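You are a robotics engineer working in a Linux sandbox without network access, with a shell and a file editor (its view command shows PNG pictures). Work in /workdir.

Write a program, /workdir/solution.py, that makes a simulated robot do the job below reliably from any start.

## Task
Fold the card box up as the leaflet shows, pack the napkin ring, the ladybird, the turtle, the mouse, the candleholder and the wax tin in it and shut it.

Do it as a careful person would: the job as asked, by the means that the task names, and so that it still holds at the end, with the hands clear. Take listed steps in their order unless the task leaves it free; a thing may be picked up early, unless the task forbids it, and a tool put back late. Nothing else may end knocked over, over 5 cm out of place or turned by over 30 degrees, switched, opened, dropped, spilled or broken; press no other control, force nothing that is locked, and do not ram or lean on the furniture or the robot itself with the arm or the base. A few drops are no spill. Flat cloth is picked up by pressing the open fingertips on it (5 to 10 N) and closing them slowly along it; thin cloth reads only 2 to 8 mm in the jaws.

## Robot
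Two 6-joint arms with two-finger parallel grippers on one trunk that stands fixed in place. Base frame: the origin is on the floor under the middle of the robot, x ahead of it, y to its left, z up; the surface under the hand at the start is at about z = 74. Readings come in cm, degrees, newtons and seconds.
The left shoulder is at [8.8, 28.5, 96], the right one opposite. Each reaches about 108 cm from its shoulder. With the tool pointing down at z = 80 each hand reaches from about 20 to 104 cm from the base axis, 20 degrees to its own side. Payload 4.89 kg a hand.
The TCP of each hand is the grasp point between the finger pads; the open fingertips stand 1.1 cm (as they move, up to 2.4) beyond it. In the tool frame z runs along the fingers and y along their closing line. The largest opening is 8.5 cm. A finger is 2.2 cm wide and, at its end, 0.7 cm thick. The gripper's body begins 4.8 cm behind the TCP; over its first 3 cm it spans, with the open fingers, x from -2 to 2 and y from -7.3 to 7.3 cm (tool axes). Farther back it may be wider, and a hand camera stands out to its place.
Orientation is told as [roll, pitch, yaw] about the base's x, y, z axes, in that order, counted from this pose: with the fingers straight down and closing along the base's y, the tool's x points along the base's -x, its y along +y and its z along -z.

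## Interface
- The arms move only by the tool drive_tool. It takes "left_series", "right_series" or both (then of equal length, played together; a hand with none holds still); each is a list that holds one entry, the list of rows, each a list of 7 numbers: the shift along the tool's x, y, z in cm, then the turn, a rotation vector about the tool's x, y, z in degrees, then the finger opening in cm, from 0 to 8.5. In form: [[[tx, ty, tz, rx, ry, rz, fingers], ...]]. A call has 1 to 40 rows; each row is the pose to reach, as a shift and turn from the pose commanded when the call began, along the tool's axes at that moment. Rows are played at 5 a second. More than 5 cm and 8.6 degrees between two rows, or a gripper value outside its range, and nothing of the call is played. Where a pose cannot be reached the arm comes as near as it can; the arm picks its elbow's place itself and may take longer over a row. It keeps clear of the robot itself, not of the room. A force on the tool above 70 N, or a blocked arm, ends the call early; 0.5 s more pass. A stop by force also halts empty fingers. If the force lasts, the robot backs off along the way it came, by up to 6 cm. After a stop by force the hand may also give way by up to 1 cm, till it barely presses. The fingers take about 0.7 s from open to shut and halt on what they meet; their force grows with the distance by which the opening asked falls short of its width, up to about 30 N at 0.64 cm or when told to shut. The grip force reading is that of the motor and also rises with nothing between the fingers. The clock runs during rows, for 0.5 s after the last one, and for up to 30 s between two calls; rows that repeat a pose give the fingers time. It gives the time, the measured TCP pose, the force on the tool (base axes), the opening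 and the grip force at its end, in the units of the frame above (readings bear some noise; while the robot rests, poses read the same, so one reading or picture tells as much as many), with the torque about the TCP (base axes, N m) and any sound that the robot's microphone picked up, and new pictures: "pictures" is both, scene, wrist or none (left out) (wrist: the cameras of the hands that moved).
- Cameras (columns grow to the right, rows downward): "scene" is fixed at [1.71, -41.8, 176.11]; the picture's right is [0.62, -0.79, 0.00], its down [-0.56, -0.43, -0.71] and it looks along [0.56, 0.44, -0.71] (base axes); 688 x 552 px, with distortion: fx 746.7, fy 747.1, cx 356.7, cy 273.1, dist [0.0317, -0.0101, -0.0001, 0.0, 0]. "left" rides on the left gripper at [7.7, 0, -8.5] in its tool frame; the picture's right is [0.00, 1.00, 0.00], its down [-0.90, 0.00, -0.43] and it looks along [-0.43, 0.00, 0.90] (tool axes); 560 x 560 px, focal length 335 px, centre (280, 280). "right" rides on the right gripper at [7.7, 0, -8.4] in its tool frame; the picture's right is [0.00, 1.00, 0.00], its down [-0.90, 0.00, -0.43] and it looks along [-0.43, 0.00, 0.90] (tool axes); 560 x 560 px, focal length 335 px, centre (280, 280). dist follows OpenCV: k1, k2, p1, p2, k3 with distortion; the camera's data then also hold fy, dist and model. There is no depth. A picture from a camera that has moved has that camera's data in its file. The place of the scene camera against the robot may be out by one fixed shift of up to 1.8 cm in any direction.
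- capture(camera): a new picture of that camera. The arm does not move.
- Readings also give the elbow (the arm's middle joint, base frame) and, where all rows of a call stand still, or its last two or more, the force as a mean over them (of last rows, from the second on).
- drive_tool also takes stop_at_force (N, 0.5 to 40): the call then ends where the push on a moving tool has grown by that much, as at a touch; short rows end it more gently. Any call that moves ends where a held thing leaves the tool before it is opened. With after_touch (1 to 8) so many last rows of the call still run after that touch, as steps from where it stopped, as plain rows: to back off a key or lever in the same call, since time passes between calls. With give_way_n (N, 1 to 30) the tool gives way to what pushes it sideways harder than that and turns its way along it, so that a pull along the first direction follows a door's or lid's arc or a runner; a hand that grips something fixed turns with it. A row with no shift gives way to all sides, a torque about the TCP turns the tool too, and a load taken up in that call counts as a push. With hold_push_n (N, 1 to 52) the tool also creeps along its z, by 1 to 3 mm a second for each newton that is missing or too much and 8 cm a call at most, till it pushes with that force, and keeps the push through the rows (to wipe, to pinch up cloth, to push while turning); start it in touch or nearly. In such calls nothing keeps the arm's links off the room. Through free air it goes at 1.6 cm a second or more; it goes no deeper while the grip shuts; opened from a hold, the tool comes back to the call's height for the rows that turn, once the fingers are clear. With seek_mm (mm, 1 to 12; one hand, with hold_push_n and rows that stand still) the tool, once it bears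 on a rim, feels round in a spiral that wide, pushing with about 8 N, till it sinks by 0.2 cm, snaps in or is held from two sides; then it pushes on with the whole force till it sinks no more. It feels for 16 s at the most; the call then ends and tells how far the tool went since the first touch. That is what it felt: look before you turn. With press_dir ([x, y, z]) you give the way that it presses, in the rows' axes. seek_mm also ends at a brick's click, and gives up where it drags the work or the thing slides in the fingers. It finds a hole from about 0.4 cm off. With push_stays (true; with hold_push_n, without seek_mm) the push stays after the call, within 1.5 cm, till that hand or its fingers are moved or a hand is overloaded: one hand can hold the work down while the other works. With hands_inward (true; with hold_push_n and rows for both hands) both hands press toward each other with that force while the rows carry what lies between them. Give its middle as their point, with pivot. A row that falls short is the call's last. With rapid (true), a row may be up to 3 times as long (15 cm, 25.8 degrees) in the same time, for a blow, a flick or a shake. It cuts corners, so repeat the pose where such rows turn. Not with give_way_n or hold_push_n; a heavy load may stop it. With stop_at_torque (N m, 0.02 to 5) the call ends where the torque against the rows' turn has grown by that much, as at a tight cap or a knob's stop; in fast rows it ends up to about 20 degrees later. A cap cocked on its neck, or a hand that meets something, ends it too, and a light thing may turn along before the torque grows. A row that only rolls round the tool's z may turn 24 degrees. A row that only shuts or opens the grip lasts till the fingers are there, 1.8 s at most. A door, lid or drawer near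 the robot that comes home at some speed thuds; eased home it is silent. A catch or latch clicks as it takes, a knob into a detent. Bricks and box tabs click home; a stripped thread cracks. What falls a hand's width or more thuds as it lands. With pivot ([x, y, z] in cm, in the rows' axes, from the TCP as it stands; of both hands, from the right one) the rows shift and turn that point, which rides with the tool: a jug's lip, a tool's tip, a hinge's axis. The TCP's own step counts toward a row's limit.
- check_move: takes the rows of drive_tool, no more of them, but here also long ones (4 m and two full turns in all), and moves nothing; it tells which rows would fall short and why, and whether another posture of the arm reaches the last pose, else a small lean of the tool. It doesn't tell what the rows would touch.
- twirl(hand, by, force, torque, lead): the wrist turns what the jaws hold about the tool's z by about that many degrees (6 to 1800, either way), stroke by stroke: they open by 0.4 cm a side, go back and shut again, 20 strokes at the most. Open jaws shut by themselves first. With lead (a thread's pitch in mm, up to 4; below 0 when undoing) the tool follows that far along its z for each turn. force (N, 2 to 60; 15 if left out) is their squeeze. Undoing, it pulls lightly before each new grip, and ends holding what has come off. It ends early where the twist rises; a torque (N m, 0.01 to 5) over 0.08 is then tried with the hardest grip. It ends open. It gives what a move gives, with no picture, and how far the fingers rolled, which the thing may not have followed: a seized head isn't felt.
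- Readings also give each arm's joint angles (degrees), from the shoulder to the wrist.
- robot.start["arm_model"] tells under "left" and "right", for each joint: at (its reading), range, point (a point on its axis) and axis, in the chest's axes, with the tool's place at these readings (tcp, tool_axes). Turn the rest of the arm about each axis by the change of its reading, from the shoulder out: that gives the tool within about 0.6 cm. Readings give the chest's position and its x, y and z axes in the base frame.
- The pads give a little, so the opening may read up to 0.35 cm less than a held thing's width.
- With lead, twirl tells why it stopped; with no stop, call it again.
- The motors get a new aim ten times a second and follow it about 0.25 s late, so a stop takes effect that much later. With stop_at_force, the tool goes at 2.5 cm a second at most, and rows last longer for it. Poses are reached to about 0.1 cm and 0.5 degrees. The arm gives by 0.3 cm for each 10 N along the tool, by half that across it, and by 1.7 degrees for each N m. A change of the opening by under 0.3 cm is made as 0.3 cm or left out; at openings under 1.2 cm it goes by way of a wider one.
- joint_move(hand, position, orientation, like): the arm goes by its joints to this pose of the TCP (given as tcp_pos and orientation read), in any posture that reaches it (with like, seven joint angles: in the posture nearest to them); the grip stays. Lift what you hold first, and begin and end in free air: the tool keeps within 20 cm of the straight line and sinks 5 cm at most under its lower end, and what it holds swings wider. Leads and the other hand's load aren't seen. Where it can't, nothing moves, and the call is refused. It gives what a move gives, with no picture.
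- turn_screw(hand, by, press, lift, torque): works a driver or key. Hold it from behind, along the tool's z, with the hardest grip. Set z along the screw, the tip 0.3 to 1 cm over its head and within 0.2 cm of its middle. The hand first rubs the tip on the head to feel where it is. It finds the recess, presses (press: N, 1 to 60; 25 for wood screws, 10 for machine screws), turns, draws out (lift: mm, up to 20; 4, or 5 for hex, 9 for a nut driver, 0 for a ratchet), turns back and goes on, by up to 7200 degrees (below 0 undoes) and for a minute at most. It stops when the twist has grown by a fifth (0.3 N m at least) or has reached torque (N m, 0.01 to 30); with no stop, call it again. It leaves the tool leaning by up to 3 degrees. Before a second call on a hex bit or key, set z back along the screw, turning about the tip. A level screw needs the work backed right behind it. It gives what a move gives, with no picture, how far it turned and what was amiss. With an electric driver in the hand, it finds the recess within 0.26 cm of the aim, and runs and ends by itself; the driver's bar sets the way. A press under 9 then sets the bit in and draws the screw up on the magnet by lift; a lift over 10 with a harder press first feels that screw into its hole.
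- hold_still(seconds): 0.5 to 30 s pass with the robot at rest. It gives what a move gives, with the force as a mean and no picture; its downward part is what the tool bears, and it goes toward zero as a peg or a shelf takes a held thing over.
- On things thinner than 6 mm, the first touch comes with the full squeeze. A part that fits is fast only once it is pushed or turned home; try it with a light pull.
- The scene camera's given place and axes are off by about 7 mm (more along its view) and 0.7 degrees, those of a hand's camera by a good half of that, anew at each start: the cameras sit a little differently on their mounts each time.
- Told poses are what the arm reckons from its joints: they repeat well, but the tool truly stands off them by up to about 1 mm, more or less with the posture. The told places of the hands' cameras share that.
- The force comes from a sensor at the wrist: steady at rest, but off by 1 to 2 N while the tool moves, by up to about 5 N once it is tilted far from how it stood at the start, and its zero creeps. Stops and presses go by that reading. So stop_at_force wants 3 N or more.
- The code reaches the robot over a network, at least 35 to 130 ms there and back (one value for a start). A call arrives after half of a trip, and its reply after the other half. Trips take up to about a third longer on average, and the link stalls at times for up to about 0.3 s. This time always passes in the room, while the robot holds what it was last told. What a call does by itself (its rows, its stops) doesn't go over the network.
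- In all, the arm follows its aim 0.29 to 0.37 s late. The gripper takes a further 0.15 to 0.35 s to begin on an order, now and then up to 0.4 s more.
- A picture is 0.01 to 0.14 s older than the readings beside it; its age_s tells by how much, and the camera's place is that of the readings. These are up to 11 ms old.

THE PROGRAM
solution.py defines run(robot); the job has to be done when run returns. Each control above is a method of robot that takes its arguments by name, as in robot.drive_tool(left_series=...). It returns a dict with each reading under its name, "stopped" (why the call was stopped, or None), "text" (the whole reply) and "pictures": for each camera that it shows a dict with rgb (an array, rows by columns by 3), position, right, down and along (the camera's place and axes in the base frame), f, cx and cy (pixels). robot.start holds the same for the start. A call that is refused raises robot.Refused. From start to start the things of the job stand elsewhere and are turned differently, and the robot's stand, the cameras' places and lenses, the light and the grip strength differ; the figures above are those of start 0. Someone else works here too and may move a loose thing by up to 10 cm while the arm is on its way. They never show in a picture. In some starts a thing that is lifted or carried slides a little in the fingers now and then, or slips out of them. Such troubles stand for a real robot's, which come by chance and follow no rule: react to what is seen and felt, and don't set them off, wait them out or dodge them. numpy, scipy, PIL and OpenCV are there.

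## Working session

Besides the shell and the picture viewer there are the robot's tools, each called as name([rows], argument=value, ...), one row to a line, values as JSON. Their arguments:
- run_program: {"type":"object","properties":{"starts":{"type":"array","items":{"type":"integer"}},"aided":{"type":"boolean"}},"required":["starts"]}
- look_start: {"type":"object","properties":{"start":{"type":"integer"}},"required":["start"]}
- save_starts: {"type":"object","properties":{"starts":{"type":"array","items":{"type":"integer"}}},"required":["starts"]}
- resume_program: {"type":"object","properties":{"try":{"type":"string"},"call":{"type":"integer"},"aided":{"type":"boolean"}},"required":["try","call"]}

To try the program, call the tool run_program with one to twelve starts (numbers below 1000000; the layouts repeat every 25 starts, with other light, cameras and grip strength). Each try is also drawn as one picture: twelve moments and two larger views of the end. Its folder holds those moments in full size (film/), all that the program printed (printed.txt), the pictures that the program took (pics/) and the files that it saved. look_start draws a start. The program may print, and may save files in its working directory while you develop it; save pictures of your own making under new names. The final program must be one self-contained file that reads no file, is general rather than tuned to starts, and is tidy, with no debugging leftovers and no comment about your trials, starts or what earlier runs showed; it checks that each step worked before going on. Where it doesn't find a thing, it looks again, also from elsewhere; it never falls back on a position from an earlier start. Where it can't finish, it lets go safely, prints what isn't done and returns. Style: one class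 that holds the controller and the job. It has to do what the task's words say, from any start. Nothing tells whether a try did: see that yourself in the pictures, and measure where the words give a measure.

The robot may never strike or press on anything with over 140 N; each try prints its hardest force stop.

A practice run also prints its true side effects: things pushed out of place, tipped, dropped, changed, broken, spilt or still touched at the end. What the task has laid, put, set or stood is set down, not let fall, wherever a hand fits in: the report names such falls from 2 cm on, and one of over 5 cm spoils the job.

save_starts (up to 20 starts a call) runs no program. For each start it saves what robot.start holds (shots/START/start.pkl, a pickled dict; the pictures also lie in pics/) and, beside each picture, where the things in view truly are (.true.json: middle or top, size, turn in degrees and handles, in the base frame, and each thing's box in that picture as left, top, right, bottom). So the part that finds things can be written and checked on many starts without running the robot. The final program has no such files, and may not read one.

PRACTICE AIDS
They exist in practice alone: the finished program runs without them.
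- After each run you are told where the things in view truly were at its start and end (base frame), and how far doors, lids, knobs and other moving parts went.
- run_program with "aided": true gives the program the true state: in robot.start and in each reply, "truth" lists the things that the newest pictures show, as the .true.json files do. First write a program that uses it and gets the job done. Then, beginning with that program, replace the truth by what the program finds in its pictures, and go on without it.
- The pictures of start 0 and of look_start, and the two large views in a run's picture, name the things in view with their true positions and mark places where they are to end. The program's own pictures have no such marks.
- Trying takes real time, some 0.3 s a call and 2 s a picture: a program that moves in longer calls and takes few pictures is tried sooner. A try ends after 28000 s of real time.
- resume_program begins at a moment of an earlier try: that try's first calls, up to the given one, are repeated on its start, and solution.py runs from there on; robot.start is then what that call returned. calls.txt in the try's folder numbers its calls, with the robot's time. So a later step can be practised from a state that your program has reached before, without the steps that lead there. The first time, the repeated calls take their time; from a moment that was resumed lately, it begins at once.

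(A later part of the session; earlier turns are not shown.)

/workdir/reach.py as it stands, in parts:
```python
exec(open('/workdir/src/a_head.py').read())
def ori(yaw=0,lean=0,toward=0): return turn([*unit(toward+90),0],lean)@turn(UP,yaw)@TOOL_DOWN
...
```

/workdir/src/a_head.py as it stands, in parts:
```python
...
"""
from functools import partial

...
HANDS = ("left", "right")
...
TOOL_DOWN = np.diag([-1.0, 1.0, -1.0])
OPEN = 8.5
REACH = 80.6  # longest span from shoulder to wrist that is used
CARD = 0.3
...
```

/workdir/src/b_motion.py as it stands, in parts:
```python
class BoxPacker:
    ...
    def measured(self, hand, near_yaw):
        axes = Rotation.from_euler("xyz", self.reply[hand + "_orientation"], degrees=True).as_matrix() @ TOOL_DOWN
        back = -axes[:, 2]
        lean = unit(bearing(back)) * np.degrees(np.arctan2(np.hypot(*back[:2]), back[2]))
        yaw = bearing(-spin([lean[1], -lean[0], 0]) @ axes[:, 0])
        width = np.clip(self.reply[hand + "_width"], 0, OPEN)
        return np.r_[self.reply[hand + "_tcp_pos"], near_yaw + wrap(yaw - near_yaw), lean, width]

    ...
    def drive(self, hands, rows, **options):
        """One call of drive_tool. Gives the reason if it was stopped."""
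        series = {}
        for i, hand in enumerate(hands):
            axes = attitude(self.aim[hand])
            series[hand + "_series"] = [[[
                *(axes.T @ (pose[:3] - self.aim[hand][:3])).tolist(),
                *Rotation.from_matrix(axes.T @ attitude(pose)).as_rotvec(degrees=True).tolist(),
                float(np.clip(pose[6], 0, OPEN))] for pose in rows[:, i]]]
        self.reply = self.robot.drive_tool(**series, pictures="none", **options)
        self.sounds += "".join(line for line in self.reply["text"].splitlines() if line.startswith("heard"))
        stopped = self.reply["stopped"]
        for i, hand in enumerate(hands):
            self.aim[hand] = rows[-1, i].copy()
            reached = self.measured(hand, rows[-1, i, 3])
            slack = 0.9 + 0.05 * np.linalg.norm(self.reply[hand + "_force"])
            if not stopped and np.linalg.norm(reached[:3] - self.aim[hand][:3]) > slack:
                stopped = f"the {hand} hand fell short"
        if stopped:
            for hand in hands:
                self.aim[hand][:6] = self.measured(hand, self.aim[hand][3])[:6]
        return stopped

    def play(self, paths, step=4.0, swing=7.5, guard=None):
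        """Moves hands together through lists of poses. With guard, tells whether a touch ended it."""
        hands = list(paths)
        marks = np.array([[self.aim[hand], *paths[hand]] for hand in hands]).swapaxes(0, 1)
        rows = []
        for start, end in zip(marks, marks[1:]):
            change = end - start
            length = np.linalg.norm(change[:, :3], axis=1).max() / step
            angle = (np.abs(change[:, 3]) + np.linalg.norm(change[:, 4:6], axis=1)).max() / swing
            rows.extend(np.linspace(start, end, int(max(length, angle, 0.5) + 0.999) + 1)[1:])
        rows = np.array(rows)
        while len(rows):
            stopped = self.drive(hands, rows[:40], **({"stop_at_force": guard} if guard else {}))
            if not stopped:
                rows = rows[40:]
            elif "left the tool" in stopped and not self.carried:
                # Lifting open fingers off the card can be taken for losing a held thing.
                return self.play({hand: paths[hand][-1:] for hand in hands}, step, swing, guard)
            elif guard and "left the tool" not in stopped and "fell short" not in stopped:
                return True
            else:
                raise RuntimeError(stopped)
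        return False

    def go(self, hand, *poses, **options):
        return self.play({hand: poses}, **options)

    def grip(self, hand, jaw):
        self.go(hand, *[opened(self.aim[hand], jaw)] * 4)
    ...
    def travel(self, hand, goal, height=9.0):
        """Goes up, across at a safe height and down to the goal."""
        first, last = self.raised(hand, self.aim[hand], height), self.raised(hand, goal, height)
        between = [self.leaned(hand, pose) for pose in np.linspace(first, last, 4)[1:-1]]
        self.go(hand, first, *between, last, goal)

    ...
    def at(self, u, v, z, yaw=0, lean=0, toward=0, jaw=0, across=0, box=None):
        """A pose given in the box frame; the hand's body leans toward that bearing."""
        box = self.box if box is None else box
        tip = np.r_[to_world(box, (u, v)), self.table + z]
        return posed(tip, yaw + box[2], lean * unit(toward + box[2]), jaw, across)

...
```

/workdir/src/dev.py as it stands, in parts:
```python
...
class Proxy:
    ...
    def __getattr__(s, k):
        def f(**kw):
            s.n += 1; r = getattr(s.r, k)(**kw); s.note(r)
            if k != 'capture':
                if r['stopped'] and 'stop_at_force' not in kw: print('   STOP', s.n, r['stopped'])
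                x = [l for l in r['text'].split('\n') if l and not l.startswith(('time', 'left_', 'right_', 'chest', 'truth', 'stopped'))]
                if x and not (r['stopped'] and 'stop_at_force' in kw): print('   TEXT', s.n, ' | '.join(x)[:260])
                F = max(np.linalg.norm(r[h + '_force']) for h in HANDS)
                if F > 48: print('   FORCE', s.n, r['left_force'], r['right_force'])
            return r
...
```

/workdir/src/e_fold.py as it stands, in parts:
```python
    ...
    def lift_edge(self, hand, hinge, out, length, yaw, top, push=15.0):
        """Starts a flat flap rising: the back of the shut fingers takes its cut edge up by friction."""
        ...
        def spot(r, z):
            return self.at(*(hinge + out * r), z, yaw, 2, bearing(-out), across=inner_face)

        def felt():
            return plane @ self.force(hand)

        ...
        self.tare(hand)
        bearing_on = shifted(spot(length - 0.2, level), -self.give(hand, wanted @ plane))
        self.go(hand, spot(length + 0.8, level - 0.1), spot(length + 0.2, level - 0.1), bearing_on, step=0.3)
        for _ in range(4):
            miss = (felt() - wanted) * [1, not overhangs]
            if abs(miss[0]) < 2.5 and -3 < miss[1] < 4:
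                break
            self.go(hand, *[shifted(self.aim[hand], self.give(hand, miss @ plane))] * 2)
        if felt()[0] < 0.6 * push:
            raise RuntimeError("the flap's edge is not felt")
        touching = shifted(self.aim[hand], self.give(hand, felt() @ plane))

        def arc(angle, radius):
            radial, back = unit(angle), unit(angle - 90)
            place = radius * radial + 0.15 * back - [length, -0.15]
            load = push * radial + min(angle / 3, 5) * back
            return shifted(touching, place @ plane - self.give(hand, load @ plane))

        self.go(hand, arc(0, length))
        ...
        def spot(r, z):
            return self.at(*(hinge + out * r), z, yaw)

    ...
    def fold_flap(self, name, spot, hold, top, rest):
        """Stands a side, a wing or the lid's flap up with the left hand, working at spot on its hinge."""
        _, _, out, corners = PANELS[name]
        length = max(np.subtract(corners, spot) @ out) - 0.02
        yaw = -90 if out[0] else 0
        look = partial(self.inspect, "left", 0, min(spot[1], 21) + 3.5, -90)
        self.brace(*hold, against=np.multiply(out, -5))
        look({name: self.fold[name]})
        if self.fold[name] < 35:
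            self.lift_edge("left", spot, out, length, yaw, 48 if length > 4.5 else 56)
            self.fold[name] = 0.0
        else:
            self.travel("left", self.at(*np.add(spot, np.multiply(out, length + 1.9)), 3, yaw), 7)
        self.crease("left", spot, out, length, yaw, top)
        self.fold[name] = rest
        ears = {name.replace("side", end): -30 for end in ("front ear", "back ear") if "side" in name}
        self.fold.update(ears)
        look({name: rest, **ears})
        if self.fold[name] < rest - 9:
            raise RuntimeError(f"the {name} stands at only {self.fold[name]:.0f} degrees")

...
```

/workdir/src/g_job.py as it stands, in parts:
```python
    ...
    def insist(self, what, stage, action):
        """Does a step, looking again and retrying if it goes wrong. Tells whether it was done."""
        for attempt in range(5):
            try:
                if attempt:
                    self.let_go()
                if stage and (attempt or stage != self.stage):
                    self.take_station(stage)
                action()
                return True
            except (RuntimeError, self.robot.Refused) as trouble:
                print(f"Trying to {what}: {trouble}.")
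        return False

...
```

```bash
cd /workdir && ./L
```

```text
/workdir/runs/039_start3
#0 t0 find the blank
   TEXT 1 left joints allow a turn about the tool's z of: [180.0, -160.0]
   TEXT 2 right joints allow a turn about the tool's z of: [170.0, -180.0]
   TEXT 3 left joints allow a turn about the tool's z of: [170.0, -170.0] | right joints allow a turn about the tool's z of: [160.0, -180.0]
   TEXT 6 left joints allow a turn about the tool's z of: [180.0, -170.0] | right joints allow a turn about the tool's z of: [160.0, -180.0]
   #8 t7 fit [75.32 12.27 -5.48]  z74.30 err [-0.11  0.26  0.52] | 
   TEXT 9 left joints allow a turn about the tool's z of: [150.0, -190.0]
   TEXT 10 right joints allow a turn about the tool's z of: [150.0, -190.0]
   TEXT 11 right joints allow a turn about the tool's z of: [150.0, -190.0]
   TEXT 13 right joints allow a turn about the tool's z of: [230.0, -110.0]
   TEXT 14 right joints allow a turn about the tool's z of: [230.0, -110.0]
   TEXT 16 right joints allow a turn about the tool's z of: [170.0, -170.0]
   TEXT 17 left joints allow a turn about the tool's z of: [100.0, -240.0]
   TEXT 18 left joints allow a turn about the tool's z of: [100.0, -240.0]
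   TEXT 20 left joints allow a turn about the tool's z of: [250.0, -90.0]
   TEXT 21 left joints allow a turn about the tool's z of: [250.0, -90.0]
   #22 t32 fit [75.41 12.15 -5.68]  z74.30 err [-0.01  0.15  0.32] | 
   TEXT 23 left joints allow a turn about the tool's z of: [180.0, -160.0]
   TEXT 25 left joints allow a turn about the tool's z of: [180.0, -160.0]
   TEXT 26 left joints allow a turn about the tool's z of: [180.0, -160.0]
   #27 t44 fit [75.41 12.15 -5.66]  z74.06 err [-0.01  0.15  0.34] | 
#27 t44 stand the near side up
   TEXT 28 left joints allow a turn about the tool's z of: [180.0, -160.0]
   TEXT 29 right joints allow a turn about the tool's z of: [170.0, -170.0]
   TEXT 30 left joints allow a turn about the tool's z of: [170.0, -170.0] | right joints allow a turn about the tool's z of: [160.0, -180.0]
   TEXT 33 left joints allow a turn about the tool's z of: [180.0, -170.0] | right joints allow a turn about the tool's z of: [160.0, -180.0]
   #35 t50 fit [75.41 12.14 -5.64]   err [-0.    0.14  0.36] | 
   #35 t50 survey [75.41 12.14 -5.64] edge 59.0 c(75,-22) l(64,-10) n(68,-29) t(85,-27) w(74,-13) m(86,-12)
   #35 t50 drag [75.41 12.14 -5.64] [72.56 12.57 -2.82] [69.7 13.   0. ] 7
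   TEXT 36 left joints allow a turn about the tool's z of: [160.0, -180.0]
   TEXT 37 left joints allow a turn about the tool's z of: [160.0, -180.0]
   TEXT 38 right joints allow a turn about the tool's z of: [150.0, -190.0]
   TEXT 39 right joints allow a turn about the tool's z of: [150.0, -190.0]
   TEXT 40 left joints allow a turn about the tool's z of: [160.0, -180.0]
   TEXT 41 right joints allow a turn about the tool's z of: [150.0, -190.0]
   TEXT 42 left joints allow a turn about the tool's z of: [160.0, -180.0] | right joints allow a turn about the tool's z of: [150.0, -190.0]
   TEXT 43 left joints allow a turn about the tool's z of: [160.0, -180.0] | right joints allow a turn about the tool's z of: [150.0, -190.0]
   TEXT 44 left joints allow a turn about the tool's z of: [160.0, -180.0]
   TEXT 45 right joints allow a turn about the tool's z of: [150.0, -190.0]
   TEXT 46 left joints allow a turn about the tool's z of: [170.0, -170.0] | right joints allow a turn about the tool's z of: [160.0, -180.0]
   TEXT 49 left joints allow a turn about the tool's z of: [180.0, -170.0] | right joints allow a turn about the tool's z of: [160.0, -180.0]
   #51 t80 fit [70.73 13.07 -0.64]   err [-0.08  0.17  0.36] | 
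   #51 t80 survey [70.73 13.07 -0.64] edge 59.0 c(75,-22) l(64,-10) n(68,-29) t(85,-27) w(74,-13) m(86,-12)
   TEXT 52 right joints allow a turn about the tool's z of: [150.0, -200.0]
   TEXT 53 right joints allow a turn about the tool's z of: [150.0, -200.0]
   TEXT 54 right joints allow a turn about the tool's z of: [150.0, -200.0]
   TEXT 55 left joints allow a turn about the tool's z of: [90.0, -250.0]
   TEXT 56 left joints allow a turn about the tool's z of: [90.0, -250.0]
   #57 t96 fit [70.77 13.07 -0.65] NS=4  err [0.07 0.17 0.35] | 
   TEXT 58 left joints allow a turn about the tool's z of: [90.0, -250.0]
   TEXT 59 left joints allow a turn about the tool's z of: [90.0, -250.0]
   TEXT 60 left joints allow a turn about the tool's z of: [90.0, -250.0]
   TEXT 61 left joints allow a turn about the tool's z of: [90.0, -250.0]
   TEXT 62 left joints allow a turn about the tool's z of: [90.0, -250.0]
   TEXT 63 left joints allow a turn about the tool's z of: [90.0, -250.0]
   TEXT 64 left joints allow a turn about the tool's z of: [90.0, -250.0]
   TEXT 65 left joints allow a turn about the tool's z of: [90.0, -250.0]
   TEXT 66 left joints allow a turn about the tool's z of: [90.0, -250.0]
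   TEXT 67 left joints allow a turn about the tool's z of: [90.0, -250.0]
   TEXT 68 left joints allow a turn about the tool's z of: [90.0, -250.0]
   TEXT 69 left joints allow a turn about the tool's z of: [90.0, -250.0]
   TEXT 71 left joints allow a turn about the tool's z of: [90.0, -250.0]
   TEXT 72 left joints allow a turn about the tool's z of: [90.0, -250.0]
   TEXT 73 left joints allow a turn about the tool's z of: [90.0, -250.0]
   #74 t136 fit [70.96 13.04 -1.32] NS=91 NFE=-34 NBE=-37  err [ 0.06  0.14 -0.32] | LFE=-36 LS=91
#74 t136 stand the far side up
   TEXT 75 right joints allow a turn about the tool's z of: [150.0, -200.0]
   TEXT 76 right joints allow a turn about the tool's z of: [150.0, -200.0]
   TEXT 77 right joints allow a turn about the tool's z of: [150.0, -200.0]
   TEXT 78 left joints allow a turn about the tool's z of: [90.0, -250.0]
   TEXT 79 left joints allow a turn about the tool's z of: [90.0, -250.0]
   #80 t146 fit [70.67 13.05 -1.47] FS=46  err [-0.03  0.15 -0.47] | LFE=-36 LS=91
   TEXT 81 left joints allow a turn about the tool's z of: [90.0, -250.0]
   TEXT 82 left joints allow a turn about the tool's z of: [90.0, -250.0]
   TEXT 83 left joints allow a turn about the tool's z of: [90.0, -250.0]
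   TEXT 85 left joints allow a turn about the tool's z of: [90.0, -250.0]
   TEXT 86 left joints allow a turn about the tool's z of: [90.0, -250.0]
   TEXT 87 left joints allow a turn about the tool's z of: [90.0, -250.0]
   #88 t168 fit [70.69 13.08 -1.44] FS=1 FFE=1 FBE=-1  err [-0.01  0.18 -0.44] | LFE=-36 LS=91
Trying to stand the far side up: the far side stands at only 1 degrees.
   TEXT 89 left joints allow a turn about the tool's z of: [90.0, -250.0]
   TEXT 90 left joints allow a turn about the tool's z of: [90.0, -250.0]
   TEXT 91 right joints allow a turn about the tool's z of: [150.0, -200.0]
   TEXT 92 left joints allow a turn about the tool's z of: [90.0, -250.0]
   TEXT 93 right joints allow a turn about the tool's z of: [150.0, -200.0]
   TEXT 94 left joints allow a turn about the tool's z of: [170.0, -170.0] | right joints allow a turn about the tool's z of: [160.0, -180.0]
   TEXT 97 left joints allow a turn about the tool's z of: [180.0, -170.0] | right joints allow a turn about the tool's z of: [160.0, -180.0]
   #99 t181 fit [70.62 12.98 -1.44]   err [-0.08  0.18 -0.44] | LBE=-36 LFE=-36 LS=91
   #99 t181 survey [70.62 12.98 -1.44] edge 59.0 c(75,-22) l(64,-10) n(68,-29) t(85,-27) w(74,-13) m(86,-12)
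   TEXT 100 right joints allow a turn about the tool's z of: [140.0, -200.0]
   TEXT 101 right joints allow a turn about the tool's z of: [140.0, -200.0]
   TEXT 102 right joints allow a turn about the tool's z of: [140.0, -200.0]
   TEXT 103 left joints allow a turn about the tool's z of: [90.0, -250.0]
   TEXT 104 left joints allow a turn about the tool's z of: [90.0, -250.0]
   #105 t196 fit [70.66 13.01 -1.48] FS=2  err [-0.04  0.21 -0.48] | LFE=-36 LS=91
   TEXT 106 left joints allow a turn about the tool's z of: [90.0, -250.0]
   TEXT 107 left joints allow a turn about the tool's z of: [90.0, -250.0]
   TEXT 108 left joints allow a turn about the tool's z of: [90.0, -250.0]
   TEXT 109 left joints allow a turn about the tool's z of: [90.0, -250.0]
   TEXT 110 left joints allow a turn about the tool's z of: [90.0, -250.0]
   TEXT 111 left joints allow a turn about the tool's z of: [90.0, -250.0]
   TEXT 112 left joints allow a turn about the tool's z of: [90.0, -250.0]
   TEXT 113 left joints allow a turn about the tool's z of: [90.0, -250.0]
   TEXT 114 left joints allow a turn about the tool's z of: [90.0, -250.0]
   TEXT 115 left joints allow a turn about the tool's z of: [90.0, -250.0]
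   TEXT 116 left joints allow a turn about the tool's z of: [90.0, -250.0]
   TEXT 118 left joints allow a turn about the tool's z of: [90.0, -250.0]
   TEXT 119 left joints allow a turn about the tool's z of: [90.0, -250.0]
   TEXT 120 left joints allow a turn about the tool's z of: [90.0, -250.0]
   #121 t234 fit [70.46 12.97 -0.94] FS=91 FFE=-30 FBE=-35  err [-0.05  0.07  0.06] | LFE=-36 LS=91 RFE=-34 RS=90
#121 t234 fold the back ears in
   TEXT 122 right joints allow a turn about the tool's z of: [150.0, -190.0]
   TEXT 123 right joints allow a turn about the tool's z of: [150.0, -190.0]
   TEXT 124 right joints allow a turn about the tool's z of: [150.0, -190.0]
   TEXT 125 left joints allow a turn about the tool's z of: [90.0, -250.0]
   TEXT 126 left joints allow a turn about the tool's z of: [90.0, -250.0]
   #127 t244 fit [70.45 12.94 -0.97] NBE=-37 FBE=-35  err [0.05 0.14 0.03] | LFE=-36 LS=91 RFE=-34 RS=90
   TEXT 128 left joints allow a turn about the tool's z of: [180.0, -160.0]
   TEXT 129 left joints allow a turn about the tool's z of: [180.0, -160.0]
   TEXT 130 left joints allow a turn about the tool's z of: [170.0, -170.0]
   TEXT 131 left joints allow a turn about the tool's z of: [180.0, -170.0]
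   TEXT 132 left joints allow a turn about the tool's z of: [180.0, -160.0]
   TEXT 133 left joints allow a turn about the tool's z of: [170.0, -170.0]
   TEXT 134 left joints allow a turn about the tool's z of: [90.0, -250.0]
   TEXT 135 left joints allow a turn about the tool's z of: [90.0, -250.0]
   #136 t275 fit [70.53 12.79 -1.58] NBE=90 FBE=89  err [ 0.03  0.09 -0.58] | LBE=90 LFE=-36 LS=86 RFE=-34 RS=87
#136 t275 fold the front ears in
   TEXT 137 right joints allow a turn about the tool's z of: [150.0, -190.0]
   TEXT 138 left joints allow a turn about the tool's z of: [80.0, -260.0]
   TEXT 139 left joints allow a turn about the tool's z of: [80.0, -260.0]
   TEXT 140 left joints allow a turn about the tool's z of: [80.0, -260.0]
   TEXT 141 right joints allow a turn about the tool's z of: [140.0, -200.0]
   TEXT 142 right joints allow a turn about the tool's z of: [140.0, -200.0]
   #143 t290 fit [70.37 12.78 -1.7 ] NFE=-36 FFE=-34  err [-0.04  0.08  0.3 ] | LBE=90 LS=86 RBE=85 RS=87
   TEXT 144 right joints allow a turn about the tool's z of: [140.0, -200.0]
   TEXT 145 right joints allow a turn about the tool's z of: [140.0, -200.0]
   TEXT 146 right joints allow a turn about the tool's z of: [140.0, -200.0]
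   TEXT 147 right joints allow a turn about the tool's z of: [150.0, -190.0]
   TEXT 148 right joints allow a turn about the tool's z of: [140.0, -200.0]
   TEXT 149 right joints allow a turn about the tool's z of: [150.0, -190.0]
   TEXT 150 right joints allow a turn about the tool's z of: [140.0, -200.0]
   TEXT 151 right joints allow a turn about the tool's z of: [140.0, -200.0]
   #152 t318 fit [70.37 12.78 -1.65] NFE=85 FFE=85  err [-0.03  0.08  0.35] | LBE=90 LFE=89 LS=86 RBE=85 RFE=87 RS=86
#152 t318 roll the front wall over
   TEXT 153 right joints allow a turn about the tool's z of: [150.0, -190.0]
   TEXT 154 left joints allow a turn about the tool's z of: [80.0, -260.0]
   TEXT 155 left joints allow a turn about the tool's z of: [80.0, -260.0]
   TEXT 156 left joints allow a turn about the tool's z of: [80.0, -260.0]
   TEXT 157 right joints allow a turn about the tool's z of: [150.0, -200.0]
   TEXT 158 right joints allow a turn about the tool's z of: [150.0, -200.0]
   #159 t330 fit [70.25 12.85 -1.61]   err [-0.05  0.05 -0.61] | LBE=90 LFE=89 LS=86 RBE=85 RFE=87 RS=86
   TEXT 160 right joints allow a turn about the tool's z of: [150.0, -190.0]
   TEXT 161 right joints allow a turn about the tool's z of: [150.0, -190.0]
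   TEXT 162 right joints allow a turn about the tool's z of: [150.0, -190.0]
   TEXT 163 right joints allow a turn about the tool's z of: [150.0, -190.0]
   TEXT 164 right joints allow a turn about the tool's z of: [150.0, -190.0]
   TEXT 165 right joints allow a turn about the tool's z of: [150.0, -190.0]
   TEXT 166 right joints allow a turn about the tool's z of: [150.0, -190.0]
   TEXT 167 right joints allow a turn about the tool's z of: [150.0, -190.0]
   TEXT 168 right joints allow a turn about the tool's z of: [150.0, -190.0]
   TEXT 169 right joints allow a turn about the tool's z of: [150.0, -190.0]
   TEXT 170 right joints allow a turn about the tool's z of: [150.0, -200.0]
   TEXT 171 right joints allow a turn about the tool's z of: [150.0, -200.0]
   #172 t352 fit [70.2  13.16 -1.78]   err [-0.1   0.06  0.22] | LBE=90 LFE=89 LS=86 RBE=85 RFE=87 RS=86
   TEXT 173 right joints allow a turn about the tool's z of: [150.0, -190.0]
   TEXT 174 right joints allow a turn about the tool's z of: [150.0, -190.0]
   TEXT 175 right joints allow a turn about the tool's z of: [150.0, -190.0]
   TEXT 176 right joints allow a turn about the tool's z of: [150.0, -190.0]
   TEXT 177 right joints allow a turn about the tool's z of: [140.0, -200.0]
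   TEXT 178 right joints allow a turn about the tool's z of: [140.0, -200.0]
   TEXT 179 right joints allow a turn about the tool's z of: [140.0, -200.0]
   TEXT 180 right joints allow a turn about the tool's z of: [140.0, -200.0]
   STOP 181 stopped in row 3 (right hand): the held thing left the tool; the commanded pose is now the measured one
   TEXT 181 right joints allow a turn about the tool's z of: [140.0, -200.0]
   TEXT 182 right joints allow a turn about the tool's z of: [140.0, -200.0]
   TEXT 183 right joints allow a turn about the tool's z of: [140.0, -200.0]
   TEXT 184 right joints allow a turn about the tool's z of: [140.0, -200.0]
   TEXT 185 right joints allow a turn about the tool's z of: [140.0, -200.0]
   TEXT 186 right joints allow a turn about the tool's z of: [140.0, -200.0]
   TEXT 187 right joints allow a turn about the tool's z of: [140.0, -200.0]
   TEXT 188 right joints allow a turn about the tool's z of: [140.0, -200.0]
   TEXT 189 right joints allow a turn about the tool's z of: [140.0, -200.0]
   TEXT 190 right joints allow a turn about the tool's z of: [140.0, -200.0]
   TEXT 191 right joints allow a turn about the tool's z of: [140.0, -200.0]
   TEXT 192 right joints allow a turn about the tool's z of: [140.0, -200.0]
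   #193 t392 fit [70.28 13.08 -1.8 ] front=89  err [-0.02  0.08  0.2 ] | FW=90 IW=100 LBE=90 LS=90 RBE=85 RS=90 WT=79
#193 t392 stand the near wing up
   TEXT 194 left joints allow a turn about the tool's z of: [80.0, -260.0]
      #194 t394 the left hand fell short l[-0.16  5.07 17.44] F[ 0.3  0.  -0.3] g1.97  FW=90 IW=100 LBE=90 LS=90 RBE=85 RS=90 WT=79
Trying to stand the near wing up: the left hand fell short.
   TEXT 195 left joints allow a turn about the tool's z of: [80.0, -260.0]
   TEXT 196 right joints allow a turn about the tool's z of: [140.0, -200.0]
   TEXT 197 right joints allow a turn about the tool's z of: [140.0, -200.0]
   TEXT 198 left joints allow a turn about the tool's z of: [80.0, -260.0]
   TEXT 199 left joints allow a turn about the tool's z of: [80.0, -260.0]
   TEXT 200 right joints allow a turn about the tool's z of: [140.0, -200.0]
   TEXT 201 left joints allow a turn about the tool's z of: [170.0, -170.0] | right joints allow a turn about the tool's z of: [160.0, -180.0]
   TEXT 204 left joints allow a turn about the tool's z of: [180.0, -170.0] | right joints allow a turn about the tool's z of: [160.0, -180.0]
   #206 t406 fit [70.32 13.05 -1.62]   err [0.02 0.05 0.38] | LBE=90 LS=90 RBE=85 RS=90 WT=79
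   #206 t406 survey [70.32 13.05 -1.62] edge 59.0 c(75,-22) l(64,-10) n(68,-29) t(85,-27) w(74,-13) m(86,-12)
   TEXT 207 right joints allow a turn about the tool's z of: [130.0, -210.0]
   TEXT 208 right joints allow a turn about the tool's z of: [130.0, -210.0]
   TEXT 209 right joints allow a turn about the tool's z of: [130.0, -210.0]
   TEXT 210 left joints allow a turn about the tool's z of: [70.0, -270.0]
   TEXT 211 left joints allow a turn about the tool's z of: [70.0, -270.0]
   #212 t424 fit [70.32 13.22 -1.67] NW=5  err [0.01 0.22 0.33] | LBE=90 RBE=85 RS=90
   TEXT 213 left joints allow a turn about the tool's z of: [70.0, -270.0]
   TEXT 214 left joints allow a turn about the tool's z of: [70.0, -270.0]
   TEXT 215 left joints allow a turn about the tool's z of: [70.0, -270.0]
   TEXT 216 left joints allow a turn about the tool's z of: [70.0, -270.0] | heard: click, click
   TEXT 217 left joints allow a turn about the tool's z of: [70.0, -270.0]
   TEXT 218 left joints allow a turn about the tool's z of: [70.0, -270.0]
   TEXT 219 left joints allow a turn about the tool's z of: [70.0, -270.0]
Trying to stand the near wing up: the flap slipped off the fingers.
   TEXT 220 left joints allow a turn about the tool's z of: [70.0, -270.0]
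   TEXT 221 right joints allow a turn about the tool's z of: [130.0, -210.0]
   TEXT 222 left joints allow a turn about the tool's z of: [70.0, -270.0]
   TEXT 223 right joints allow a turn about the tool's z of: [130.0, -210.0]
   TEXT 224 left joints allow a turn about the tool's z of: [170.0, -170.0] | right joints allow a turn about the tool's z of: [160.0, -180.0]
   TEXT 227 left joints allow a turn about the tool's z of: [180.0, -170.0] | right joints allow a turn about the tool's z of: [160.0, -180.0]
   #229 t448 fit [69.82 12.99 -2.23]   err [ 0.02 -0.01 -0.23] | LBE=90 LS=90 RBE=85 RS=90 WT=80
   #229 t448 survey [69.82 12.99 -2.23] edge 59.0 c(75,-22) l(64,-10) n(68,-29) t(85,-27) w(74,-13) m(86,-12)
   TEXT 230 right joints allow a turn about the tool's z of: [130.0, -210.0]
   TEXT 231 right joints allow a turn about the tool's z of: [130.0, -210.0]
   TEXT 232 right joints allow a turn about the tool's z of: [130.0, -210.0]
   TEXT 233 left joints allow a turn about the tool's z of: [70.0, -270.0]
   TEXT 234 left joints allow a turn about the tool's z of: [70.0, -270.0]
   #235 t464 fit [69.84 13.14 -2.24] NW=5  err [ 0.04  0.14 -0.24] | LBE=90 RBE=85 RS=90
   TEXT 236 left joints allow a turn about the tool's z of: [70.0, -270.0]
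   TEXT 237 left joints allow a turn about the tool's z of: [70.0, -270.0]
   TEXT 238 left joints allow a turn about the tool's z of: [70.0, -270.0]
   TEXT 239 left joints allow a turn about the tool's z of: [70.0, -270.0]
   TEXT 240 left joints allow a turn about the tool's z of: [70.0, -270.0]
   TEXT 241 left joints allow a turn about the tool's z of: [70.0, -270.0]
Trying to stand the near wing up: the flap slipped off the fingers.
   TEXT 242 left joints allow a turn about the tool's z of: [70.0, -270.0]
   TEXT 243 right joints allow a turn about the tool's z of: [130.0, -210.0]
   TEXT 244 left joints allow a turn about the tool's z of: [70.0, -270.0]
   TEXT 245 right joints allow a turn about the tool's z of: [130.0, -210.0]
   TEXT 246 left joints allow a turn about the tool's z of: [170.0, -170.0] | right joints allow a turn about the tool's z of: [160.0, -180.0]
   TEXT 249 left joints allow a turn about the tool's z of: [180.0, -170.0] | right joints allow a turn about the tool's z of: [160.0, -180.0]
   #251 t486 fit [69.33 12.91 -2.97]   err [-0.07  0.    0.03] | LBE=90 LS=90 RBE=85 RS=90 WT=80
   #251 t486 survey [69.33 12.91 -2.97] edge 59.0 c(75,-22) l(64,-10) n(68,-29) t(85,-27) w(74,-13) m(86,-12)
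   TEXT 252 right joints allow a turn about the tool's z of: [130.0, -210.0]
   TEXT 253 right joints allow a turn about the tool's z of: [130.0, -210.0]
   TEXT 254 right joints allow a turn about the tool's z of: [130.0, -210.0]
   TEXT 255 left joints allow a turn about the tool's z of: [70.0, -270.0]
   TEXT 256 left joints allow a turn about the tool's z of: [70.0, -270.0]
   #257 t503 fit [69.39 13.09 -3.  ] NW=6  err [-0.02  0.19  0.  ] | LBE=90 RBE=85 RS=90
   TEXT 258 left joints allow a turn about the tool's z of: [70.0, -270.0]
   TEXT 259 left joints allow a turn about the tool's z of: [70.0, -270.0]
   TEXT 260 left joints allow a turn about the tool's z of: [70.0, -270.0]
   TEXT 261 left joints allow a turn about the tool's z of: [70.0, -270.0]
   TEXT 262 left joints allow a turn about the tool's z of: [70.0, -270.0]
   TEXT 263 left joints allow a turn about the tool's z of: [70.0, -270.0]
Trying to stand the near wing up: the flap slipped off the fingers.
   TEXT 264 left joints allow a turn about the tool's z of: [70.0, -270.0]
   TEXT 265 right joints allow a turn about the tool's z of: [130.0, -210.0]
   TEXT 266 left joints allow a turn about the tool's z of: [70.0, -270.0]
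   TEXT 267 right joints allow a turn about the tool's z of: [130.0, -210.0]
   TEXT 268 left joints allow a turn about the tool's z of: [170.0, -170.0] | right joints allow a turn about the tool's z of: [160.0, -180.0]
   TEXT 271 left joints allow a turn about the tool's z of: [180.0, -170.0] | right joints allow a turn about the tool's z of: [160.0, -180.0]
   #273 t525 fit [68.83 12.84 -3.73]   err [-0.07  0.03  0.27] | LBE=90 LS=90 RBE=85 RS=90 WT=80
   #273 t525 survey [68.83 12.84 -3.73] edge 59.0 c(75,-22) l(64,-10) n(68,-29) t(85,-27) w(74,-13) m(86,-12)
   TEXT 274 right joints allow a turn about the tool's z of: [130.0, -210.0]
   TEXT 275 right joints allow a turn about the tool's z of: [130.0, -210.0]
   TEXT 276 right joints allow a turn about the tool's z of: [130.0, -210.0]
   TEXT 277 left joints allow a turn about the tool's z of: [70.0, -270.0]
   TEXT 278 left joints allow a turn about the tool's z of: [70.0, -270.0]
   #279 t542 fit [68.88 13.   -3.73] NW=5  err [-0.04  0.2   0.27] | LBE=90 RBE=85 RS=90
   TEXT 280 left joints allow a turn about the tool's z of: [70.0, -270.0]
   TEXT 281 left joints allow a turn about the tool's z of: [70.0, -270.0]
   TEXT 282 left joints allow a turn about the tool's z of: [70.0, -270.0]
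   TEXT 283 left joints allow a turn about the tool's z of: [70.0, -270.0]
   TEXT 284 left joints allow a turn about the tool's z of: [70.0, -270.0]
   TEXT 285 left joints allow a turn about the tool's z of: [70.0, -270.0]
   TEXT 286 left joints allow a turn about the tool's z of: [70.0, -270.0]
Trying to stand the near wing up: the flap slipped off the fingers.
   TEXT 287 left joints allow a turn about the tool's z of: [70.0, -270.0]
   TEXT 288 right joints allow a turn about the tool's z of: [130.0, -210.0]
   TEXT 289 left joints allow a turn about the tool's z of: [150.0, -190.0]
   TEXT 290 right joints allow a turn about the tool's z of: [170.0, -170.0]
Not done: stand the near wing up; stand the far wing up; stand the lid's flap up; raise the back wall; pack the napkin ring; pack the ladybird; pack the turtle; pack the mouse; pack the candleholder; pack the wax tin; shut the lid
#290 t567 real 442 err [0.46 0.33 0.27] | LBE=90 WT=80
```

```bash
cd /workdir && sed -i "s/if l and not l.startswith(('time', 'left_', 'right_', 'chest', 'truth', 'stopped'))\]/if l and 'joints allow' not in l and not l.startswith(('time', 'left_', 'right_', 'chest', 'truth', 'stopped'))]/" src/dev.py && sed -n '1,3p;178,196p' runs/039_start3/calls.txt | cut -c1-200; ls runs/039_start3 | tr '\n' ' '; grep -n "def " base_proven.py
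```

```text
1 1.5 s drive_tool
2 2.5 s drive_tool
3 5.1 s drive_tool
178 368.6 s drive_tool
179 370.6 s drive_tool
180 372.1 s drive_tool
181 374.4 s drive_tool
182 375.2 s drive_tool
183 376.9 s drive_tool
184 378.7 s drive_tool
185 379.6 s drive_tool
186 381.0 s drive_tool
187 383.1 s drive_tool
188 384.6 s drive_tool
189 387.3 s drive_tool
190 388.4 s drive_tool
191 390.6 s drive_tool
192 391.5 s drive_tool
193 391.6 s capture
194 393.5 s drive_tool
195 395.3 s drive_tool
196 396.8 s drive_tool
calls.txt film film.png log.txt pics printed.txt solution.py state0.pkl state121.pkl state136.pkl state152.pkl state193.pkl state27.pkl state74.pkl survey206.pkl survey229.pkl survey251.pkl survey273.pkl survey35.pkl survey51.pkl survey99.pkl 4:def print(*a):
9:def rpy(r,p,y): return Rot.from_euler('xyz',[r,p,y],degrees=True).as_matrix()@R0
10:def rot(ax,a):
12:def tip_out(g):
15:    def __init__(s,robot):
22:    def keep(s,h,g):
24:    def note(s,r):
27:    def meas(s,h): return (np.array(s.last[h+'_tcp_pos'],float),rpy(*s.last[h+'_orientation']))
28:    def sync(s,h): s.cmd[h]=s.meas(h)
29:    def frame(s):
31:    def W(s,u,v,z): return s.O+s.B@np.array([u,v,z],float)
32:    def ori(s,yaw=0,lean=0,toward=0):
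36:    def tip(s,uvz,R,g=0,off=(0,0)):
39:    def play(s,paths,pics='none',step=4.0,turn=8.0,**kw):
73:    def go(s,h,*poses,**kw): return s.play({h:list(poses)},**kw)
74:    def up(s,h,dz,**kw):
76:    def tipnow(s,h):
78:    def F(s,h): return s.B.T@np.array(s.last[h+'_force'])
79:    def rep(s,tag=''):
88:    def hold(s,h,n=15,rows=4):
92:    def wait(s,t): s.note(s.robot.hold_still(seconds=t))
93:    def comp(s,h):
100:    def press(s,h,uv,R,g,N,lat=(0,0),z=0.3):
105:    def force(s,h,Fd):
109:    def flap(s,h,c0,out,L,yaw,top,F=15,lean=2,dwell=4):
132:        def arc(a):
141:    def ear(s,h,su,sv,top,R,dwell=2,r=3.4,z=2.5,a0=-55):
143:        def P(a,z=z):
150:    def front2(s,h):
152:        def T(v,z,g=0): return s.tip((0,v-8.65,z),R,g,(0,g/2+0.65))
159:        def E(el,drop,r=9.6): return (-r*np.cos(np.radians(el))-0.62+dx,max(0.1,0.15+r*np.sin(np.radians(el))-drop),0)
170:    def lift(s,h,c0,out,L,yaw,top=48,F=15,lean=2):
188:        def P(a):
202:    def crease(s,h,c0,out,L,yaw,top,dwell=4,a0=20):
205:        def arc(a):
218:    def front3(s,h):
220:        def T(v,z,g=0): return s.tip((0,v-8.65,z),R,g,(0,g/2+0.65))
227:        def E(el,drop,r=9.6): return (-r*np.cos(np.radians(el))-0.62+dx,max(0.1,0.15+r*np.sin(np.radians(el))-drop),0)
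231:    def roll(s,h):
233:        def S(a,fz,rr=4.0,vo=-8.85):
242:    def lid(s,LF=58):
247:        def G(a,g,back=0):
261:        def P(a):
271:    def tuck(s,LF=58):
273:        def Q(t,f,gap=0,r=2.2):
292:    def shut(s,LF=58):
297:        def P(a):
302:        def K(t,dv=0):
311:        def Q(t,f,gap=0,r=2.8):
```

```bash
cd /workdir && sed -n '39,72p;170,241p' base_proven.py; grep -n -B3 -A12 "front3(" runs/037_start3/solution.py | tail -30
```

```text
    def play(s,paths,pics='none',step=4.0,turn=8.0,**kw):
        "paths: hand -> list of (p,R,g); same length for both"
        hs=list(paths); n=len(paths[hs[0]]); dense={h:[] for h in hs}
        prev={h:(*s.cmd[h],s.grip[h]) for h in hs}
        for i in range(n):
            m=1
            for h in hs:
                p0,Ra,_=prev[h];p,R,g=paths[h][i]
                m=max(m,np.ceil(np.linalg.norm(p-p0)/step-1e-6),np.ceil(np.degrees(Rot.from_matrix(Ra.T@R).magnitude())/turn-1e-6))
            m=int(m)
            for h in hs:
                p0,Ra,g0=prev[h];p,R,g=paths[h][i];rv=Rot.from_matrix(Ra.T@R).as_rotvec()
                for k in range(1,m+1):
                    f=k/m; dense[h].append((p0+(p-p0)*f,Ra@Rot.from_rotvec(rv*f).as_matrix(),g0+(g-g0)*f))
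                prev[h]=paths[h][i]
        N=len(dense[hs[0]])
        for a in range(0,N,40):
            args={}
            for h in hs:
                p0,Rc=s.cmd[h]
                args[h+'_series']=[[[*map(float,Rc.T@(p-p0)),*map(float,Rot.from_matrix(Rc.T@R).as_rotvec(degrees=True)),float(np.clip(g,0,8.5))] for p,R,g in dense[h][a:a+40]]]
            r=s.robot.drive_tool(**args,pictures=pics if a+40>=N else 'none',**kw); s.note(r)
            for h in hs:
                p,R,g=dense[h][a:a+40][-1]; s.cmd[h]=(p,R); s.grip[h]=g
                pm,Rm=s.meas(h)
                if not r['stopped'] and not kw: s.data.append((h,p,R,pm,Rm,r[h+'_force'],r[h+'_torque'],r[h+'_joint angles'])); pickle.dump(s.data,open('data.pkl','wb'))
                if r['stopped'] or 'hold_push_n' in kw or np.linalg.norm(pm-p)>1.2+0.05*np.linalg.norm(r[h+'_force']):
                    if not r['stopped'] and 'hold_push_n' not in kw: print('SHORT',h,np.round(pm-p,2), r['text'][:200] if not r['text'].startswith('time') else r['text'][-200:])
                    s.sync(h)
            if r['stopped']:
                if 'left the tool' in r['stopped']: return s.play({h:paths[h][-1:] for h in hs},pics,step,turn,**kw)
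                if 'stop_at_force' not in kw: print('STOP',r['stopped'])
                break
        return r
    def lift(s,h,c0,out,L,yaw,top=48,F=15,lean=2):
        c0=np.array(c0,float); out=np.array(out,float)
        R=s.ori(yaw,lean,np.degrees(np.arctan2(-out[1],-out[0]))); inn=R.T@s.B@np.r_[-out,0]
        off=(0,0.65*np.sign(inn[1]))
        V=lambda r,z:s.B@np.r_[out*r,z]
        T=lambda r,z:s.tip((*(c0+out*r),z),R,0,off)
        FF=lambda:np.array([s.F(h)[:2]@out,s.F(h)[2]])
        s.go(h,T(L+0.9,7),T(L+0.9,0.8))
        C=s.comp(h); d=-C@V(F,5)
        sh=lambda P,d:(P[0]+d,*P[1:])
        s.go(h,T(L+0.8,-0.1),T(L+0.2,-0.1),sh(T(L-0.2,0),d),step=0.3)
        for i in range(6):
            e=FF()-[F,5]
            if abs(e[0])<2.5 and -3<e[1]<4: break
            d=d+C@V(*e)
            s.go(h,sh(T(L-0.2,0),d),sh(T(L-0.2,0),d))
        s.rep('push %d'%i)
        p0=s.cmd[h][0]+C@V(*FF()); dr=0
        def P(a):
            A=np.radians(a); er=np.array([np.cos(A),np.sin(A)]); et=np.array([np.sin(A),-np.cos(A)])
            f=F*er+min(a/3,5)*et
            return (p0+V(*((L+dr)*er+0.15*et-[L,-0.15]))-C@V(*f),R,0)
        s.go(h,P(0)); a0=0
        for a in (8,16,26,37,top):
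            s.go(h,*[P(x) for x in np.linspace(a0,a,7)[1:]]); a0=a
            A=np.radians(a); fr=FF()@[np.cos(A),np.sin(A)]; ft=FF()@[np.sin(A),-np.cos(A)]
            s.rep('l%d %.0f %.0f'%(a,fr,ft))
            if fr<3: break
            dr+=np.clip((fr-F)/30,-0.1,0.05)
        s.go(h,T(L+0.2,L*0.72),T(L+1.6,2),step=1)
        s.rep('rel')
        return a
    def crease(s,h,c0,out,L,yaw,top,dwell=4,a0=20):
        c0=np.array(c0,float); out=np.array(out,float); R=s.ori(yaw)
        T=lambda r,z:s.tip((*(c0+out*r),z),R)
        def arc(a):
            A=np.radians(a); er=np.array([np.cos(A),np.sin(A)]); et=np.array([np.sin(A),-np.cos(A)])
            e=np.array([0,0.15])+L*er+0.15*et
            if a<=90: return T(e[0]+1.2-np.interp(a,[20,60],[0.3,0.2]),max(0.15,e[1]-np.interp(a,[20,60],[1.5,1.9])))
            rr=L-np.interp(a,[90,130],[1.9,0.9])
            sup=max(0,(0.75*et[0]-1.0*et[1]))
            q=np.array([0,0.15])+rr*er+(0.15+sup-0.15)*et
            return T(q[0]+0.45,q[1])
        s.go(h,T(L+1.9,2),T(L+1.9,0.15),step=2)
        for b0,b1 in ((a0,40),(40,60),(60,90),(90,130),(130,top)):
            s.go(h,*[arc(a) for a in np.arange(b0,b1,4)],arc(b1),step=0.5); s.rep('c%d'%b1)
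        s.wait(dwell); s.rep('dwell')
        s.go(h,*[arc(a) for a in np.linspace(top,80,6)],T(2.5,L+3)); s.rep('rel')
    def front3(s,h):
        R=s.ori(0,2,90)
        def T(v,z,g=0): return s.tip((0,v-8.65,z),R,g,(0,g/2+0.65))
        s.go(h,T(-11.3,0.15),step=1); x=-10.6
        for i in range(8):
            s.go(h,T(x,0.15),step=0.3)
            if -s.F(h)[1]>4: break
            x+=0.2
        dx=x+10.5; s.rep('find %.2f'%dx)
        def E(el,drop,r=9.6): return (-r*np.cos(np.radians(el))-0.62+dx,max(0.1,0.15+r*np.sin(np.radians(el))-drop),0)
        s.go(h,*[T(*P) for P in (E(20,1.6,9.75),E(30,1.6,9.65),E(40,1.8,9.6),E(52,2.1),E(65,2.3))],step=0.5); s.rep('up')
        for P in ((-2.2,7.3,0),(0,7.8,1.5),(2,7.6,3),(3.3,6.8,4.6),(4.2,5.2,4.6)):
            s.go(h,T(*P),step=0.4); s.rep('up')
    def roll(s,h):
        R=s.ori(0); C=s.comp(h)
        def S(a,fz,rr=4.0,vo=-8.85):
            A=np.radians(a); vi=-7.96+rr*np.cos(A)+0.15*np.sin(A); z=4.97-rr*np.sin(A)+0.15*np.cos(A); g=vi-vo
            p,_,g=s.tip((0,vo+g/2,z),R,g); return (p-C@[0,0,fz],R,g)
        for a,fz,vo in ((10,7,-9.3),(25,9,-9.0),(40,9,-8.85),(52,8,-8.85),(62,6,-8.85),(70,2,-8.85)):
            s.go(h,S(a,fz,vo=vo),step=0.3); s.rep('roll%d'%a)
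        for g,z in ((1.8,1.3),(1.3,1.5),(0,1.6)):
            p,_,_=s.tip((0,-8.3,z),R,1.2); s.go(h,*[(p,R,g)]*4); s.rep('shut')
        s.go(h,*[(p,R,3)]*3); s.rep('open')
        s.go(h,s.tip((0,-8.3,8),R,3)); s.rep('up')
215-            s.go(h,*[arc(a) for a in np.arange(b0,b1,4)],arc(b1),step=0.5); s.rep('c%d'%b1)
216-        s.wait(dwell); s.rep('dwell')
217-        s.go(h,*[arc(a) for a in np.linspace(top,80,6)],T(2.5,L+3)); s.rep('rel')
218:    def front3(s,h):
219-        R=s.ori(0,2,90)
220-        def T(v,z,g=0): return s.tip((0,v-8.65,z),R,g,(0,g/2+0.65))
221-        s.go(h,T(-11.3,0.15),step=1); x=-10.6
222-        for i in range(8):
223-            s.go(h,T(x,0.15),step=0.3)
224-            if -s.F(h)[1]>4: break
225-            x+=0.2
226-        dx=x+10.5; s.rep('find %.2f'%dx)
227-        def E(el,drop,r=9.6): return (-r*np.cos(np.radians(el))-0.62+dx,max(0.1,0.15+r*np.sin(np.radians(el))-drop),0)
228-        s.go(h,*[T(*P) for P in (E(20,1.6,9.75),E(30,1.6,9.65),E(40,1.8,9.6),E(52,2.1),E(65,2.3))],step=0.5); s.rep('up')
229-        for P in ((-2.2,7.3,0),(0,7.8,1.5),(2,7.6,3),(3.3,6.8,4.6),(4.2,5.2,4.6)):
230-            s.go(h,T(*P),step=0.4); s.rep('up')
```

```bash
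cd /workdir && python3 - <<'E'
p='src/b_motion.py'; s=open(p).read()
a=s.index('        stopped = self.reply["stopped"]\n'); b=s.index('    def go(self')
s=s[:a]+'''        stopped = self.reply["stopped"]
        for hand in HANDS:
            if hand in hands:
                self.aim[hand] = rows[-1, hands.index(hand)].copy()
            reached = self.measured(hand, self.aim[hand][3])
            slack = 0.9 + 0.05 * np.linalg.norm(self.reply[hand + "_force"])
            short = hand in hands and np.linalg.norm(reached[:3] - self.aim[hand][:3]) > slack
            if short or self.reply["stopped"]:  # a stop resets what both hands are told
                self.aim[hand][:6] = reached[:6]
                stopped = stopped or f"the {hand} hand fell short"
        return stopped

    def play(self, paths, step=4.0, swing=7.5, guard=None):
        """Moves hands together through lists of poses. With guard, tells whether a touch ended it."""
        hands = list(paths)
        still = {hand: pose.copy() for hand, pose in self.aim.items() if hand not in hands}
        marks = np.array([[self.aim[hand], *paths[hand]] for hand in hands]).swapaxes(0, 1)
        rows = []
        for start, end in zip(marks, marks[1:]):
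            change = end - start
            length = np.linalg.norm(change[:, :3], axis=1).max() / step
            angle = (np.abs(change[:, 3]) + np.linalg.norm(change[:, 4:6], axis=1)).max() / swing
            rows.extend(np.linspace(start, end, int(max(length, angle, 0.5) + 0.999) + 1)[1:])
        rows = np.array(rows)
        while len(rows):
            stopped = self.drive(hands, rows[:40], **({"stop_at_force": guard} if guard else {}))
            if not stopped:
                rows = rows[40:]
            elif "left the tool" in stopped and not self.carried:
                # Open fingers that come off the card can be taken for losing a held thing.
                rows = rows[min(int((re.findall(r"row (\\d+)", stopped) or [40])[0]), len(rows)) - 1:]
                rest = {hand: [pose] * len(rows) for hand, pose in still.items()}
                return self.play({**rest, **dict(zip(hands, rows.swapaxes(0, 1)))}, step, swing, guard)
            elif guard and "left the tool" not in stopped and "fell short" not in stopped:
                return True
            else:
                raise RuntimeError(stopped)
        return False

'''+s[b:]
open(p,'w').write(s)
p='src/a_head.py'; s=open(p).read()
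s=s.replace("from functools import partial","import re\nfrom functools import partial").replace("OPEN = 8.5\n","TRIES = 5\nOPEN = 8.5\n")
open(p,'w').write(s)
p='src/g_job.py'; s=open(p).read()
s=s.replace("in range(5):\n            try","in range(TRIES):\n            try")
open(p,'w').write(s)
p='src/e_fold.py'; s=open(p).read()
s=s.replace('''        if felt()[0] < 0.6 * push:
            raise RuntimeError("the flap's edge is not felt")
''','''        if felt()[0] < 0.4 * push:  # the flap is already off the table
            self.go(hand, spot(length + 1.6, 0.1), spot(length + 1.6, 2), step=1)
            return
''')
s=s.replace('''        look({name: self.fold[name]})
        if self.fold[name] < 35:
            self.lift_edge("left", spot, out, length, yaw, 48 if length > 4.5 else 56)
            self.fold[name] = 0.0
        else:
            self.travel("left", self.at(*np.add(spot, np.multiply(out, length + 1.9)), 3, yaw), 7)
        self.crease''','''        look({name: self.fold[name]} if self.fold[name] > 5 else None)
        self.lift_edge("left", spot, out, length, yaw, 48 if length > 4.5 else 56)
        self.fold[name] = 25.0
        self.crease''')
open(p,'w').write(s)
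p='mk'; s=open(p).read()
s=s.replace('RESUME = $R\\n','RESUME = $R\\nTRIES = ${TRIES:-5}\\n')
open(p,'w').write(s)
E
TRIES=1 ./mk dev 3 "stand the far wing" 039_start3 152
```

```text
1359 solution.py
```

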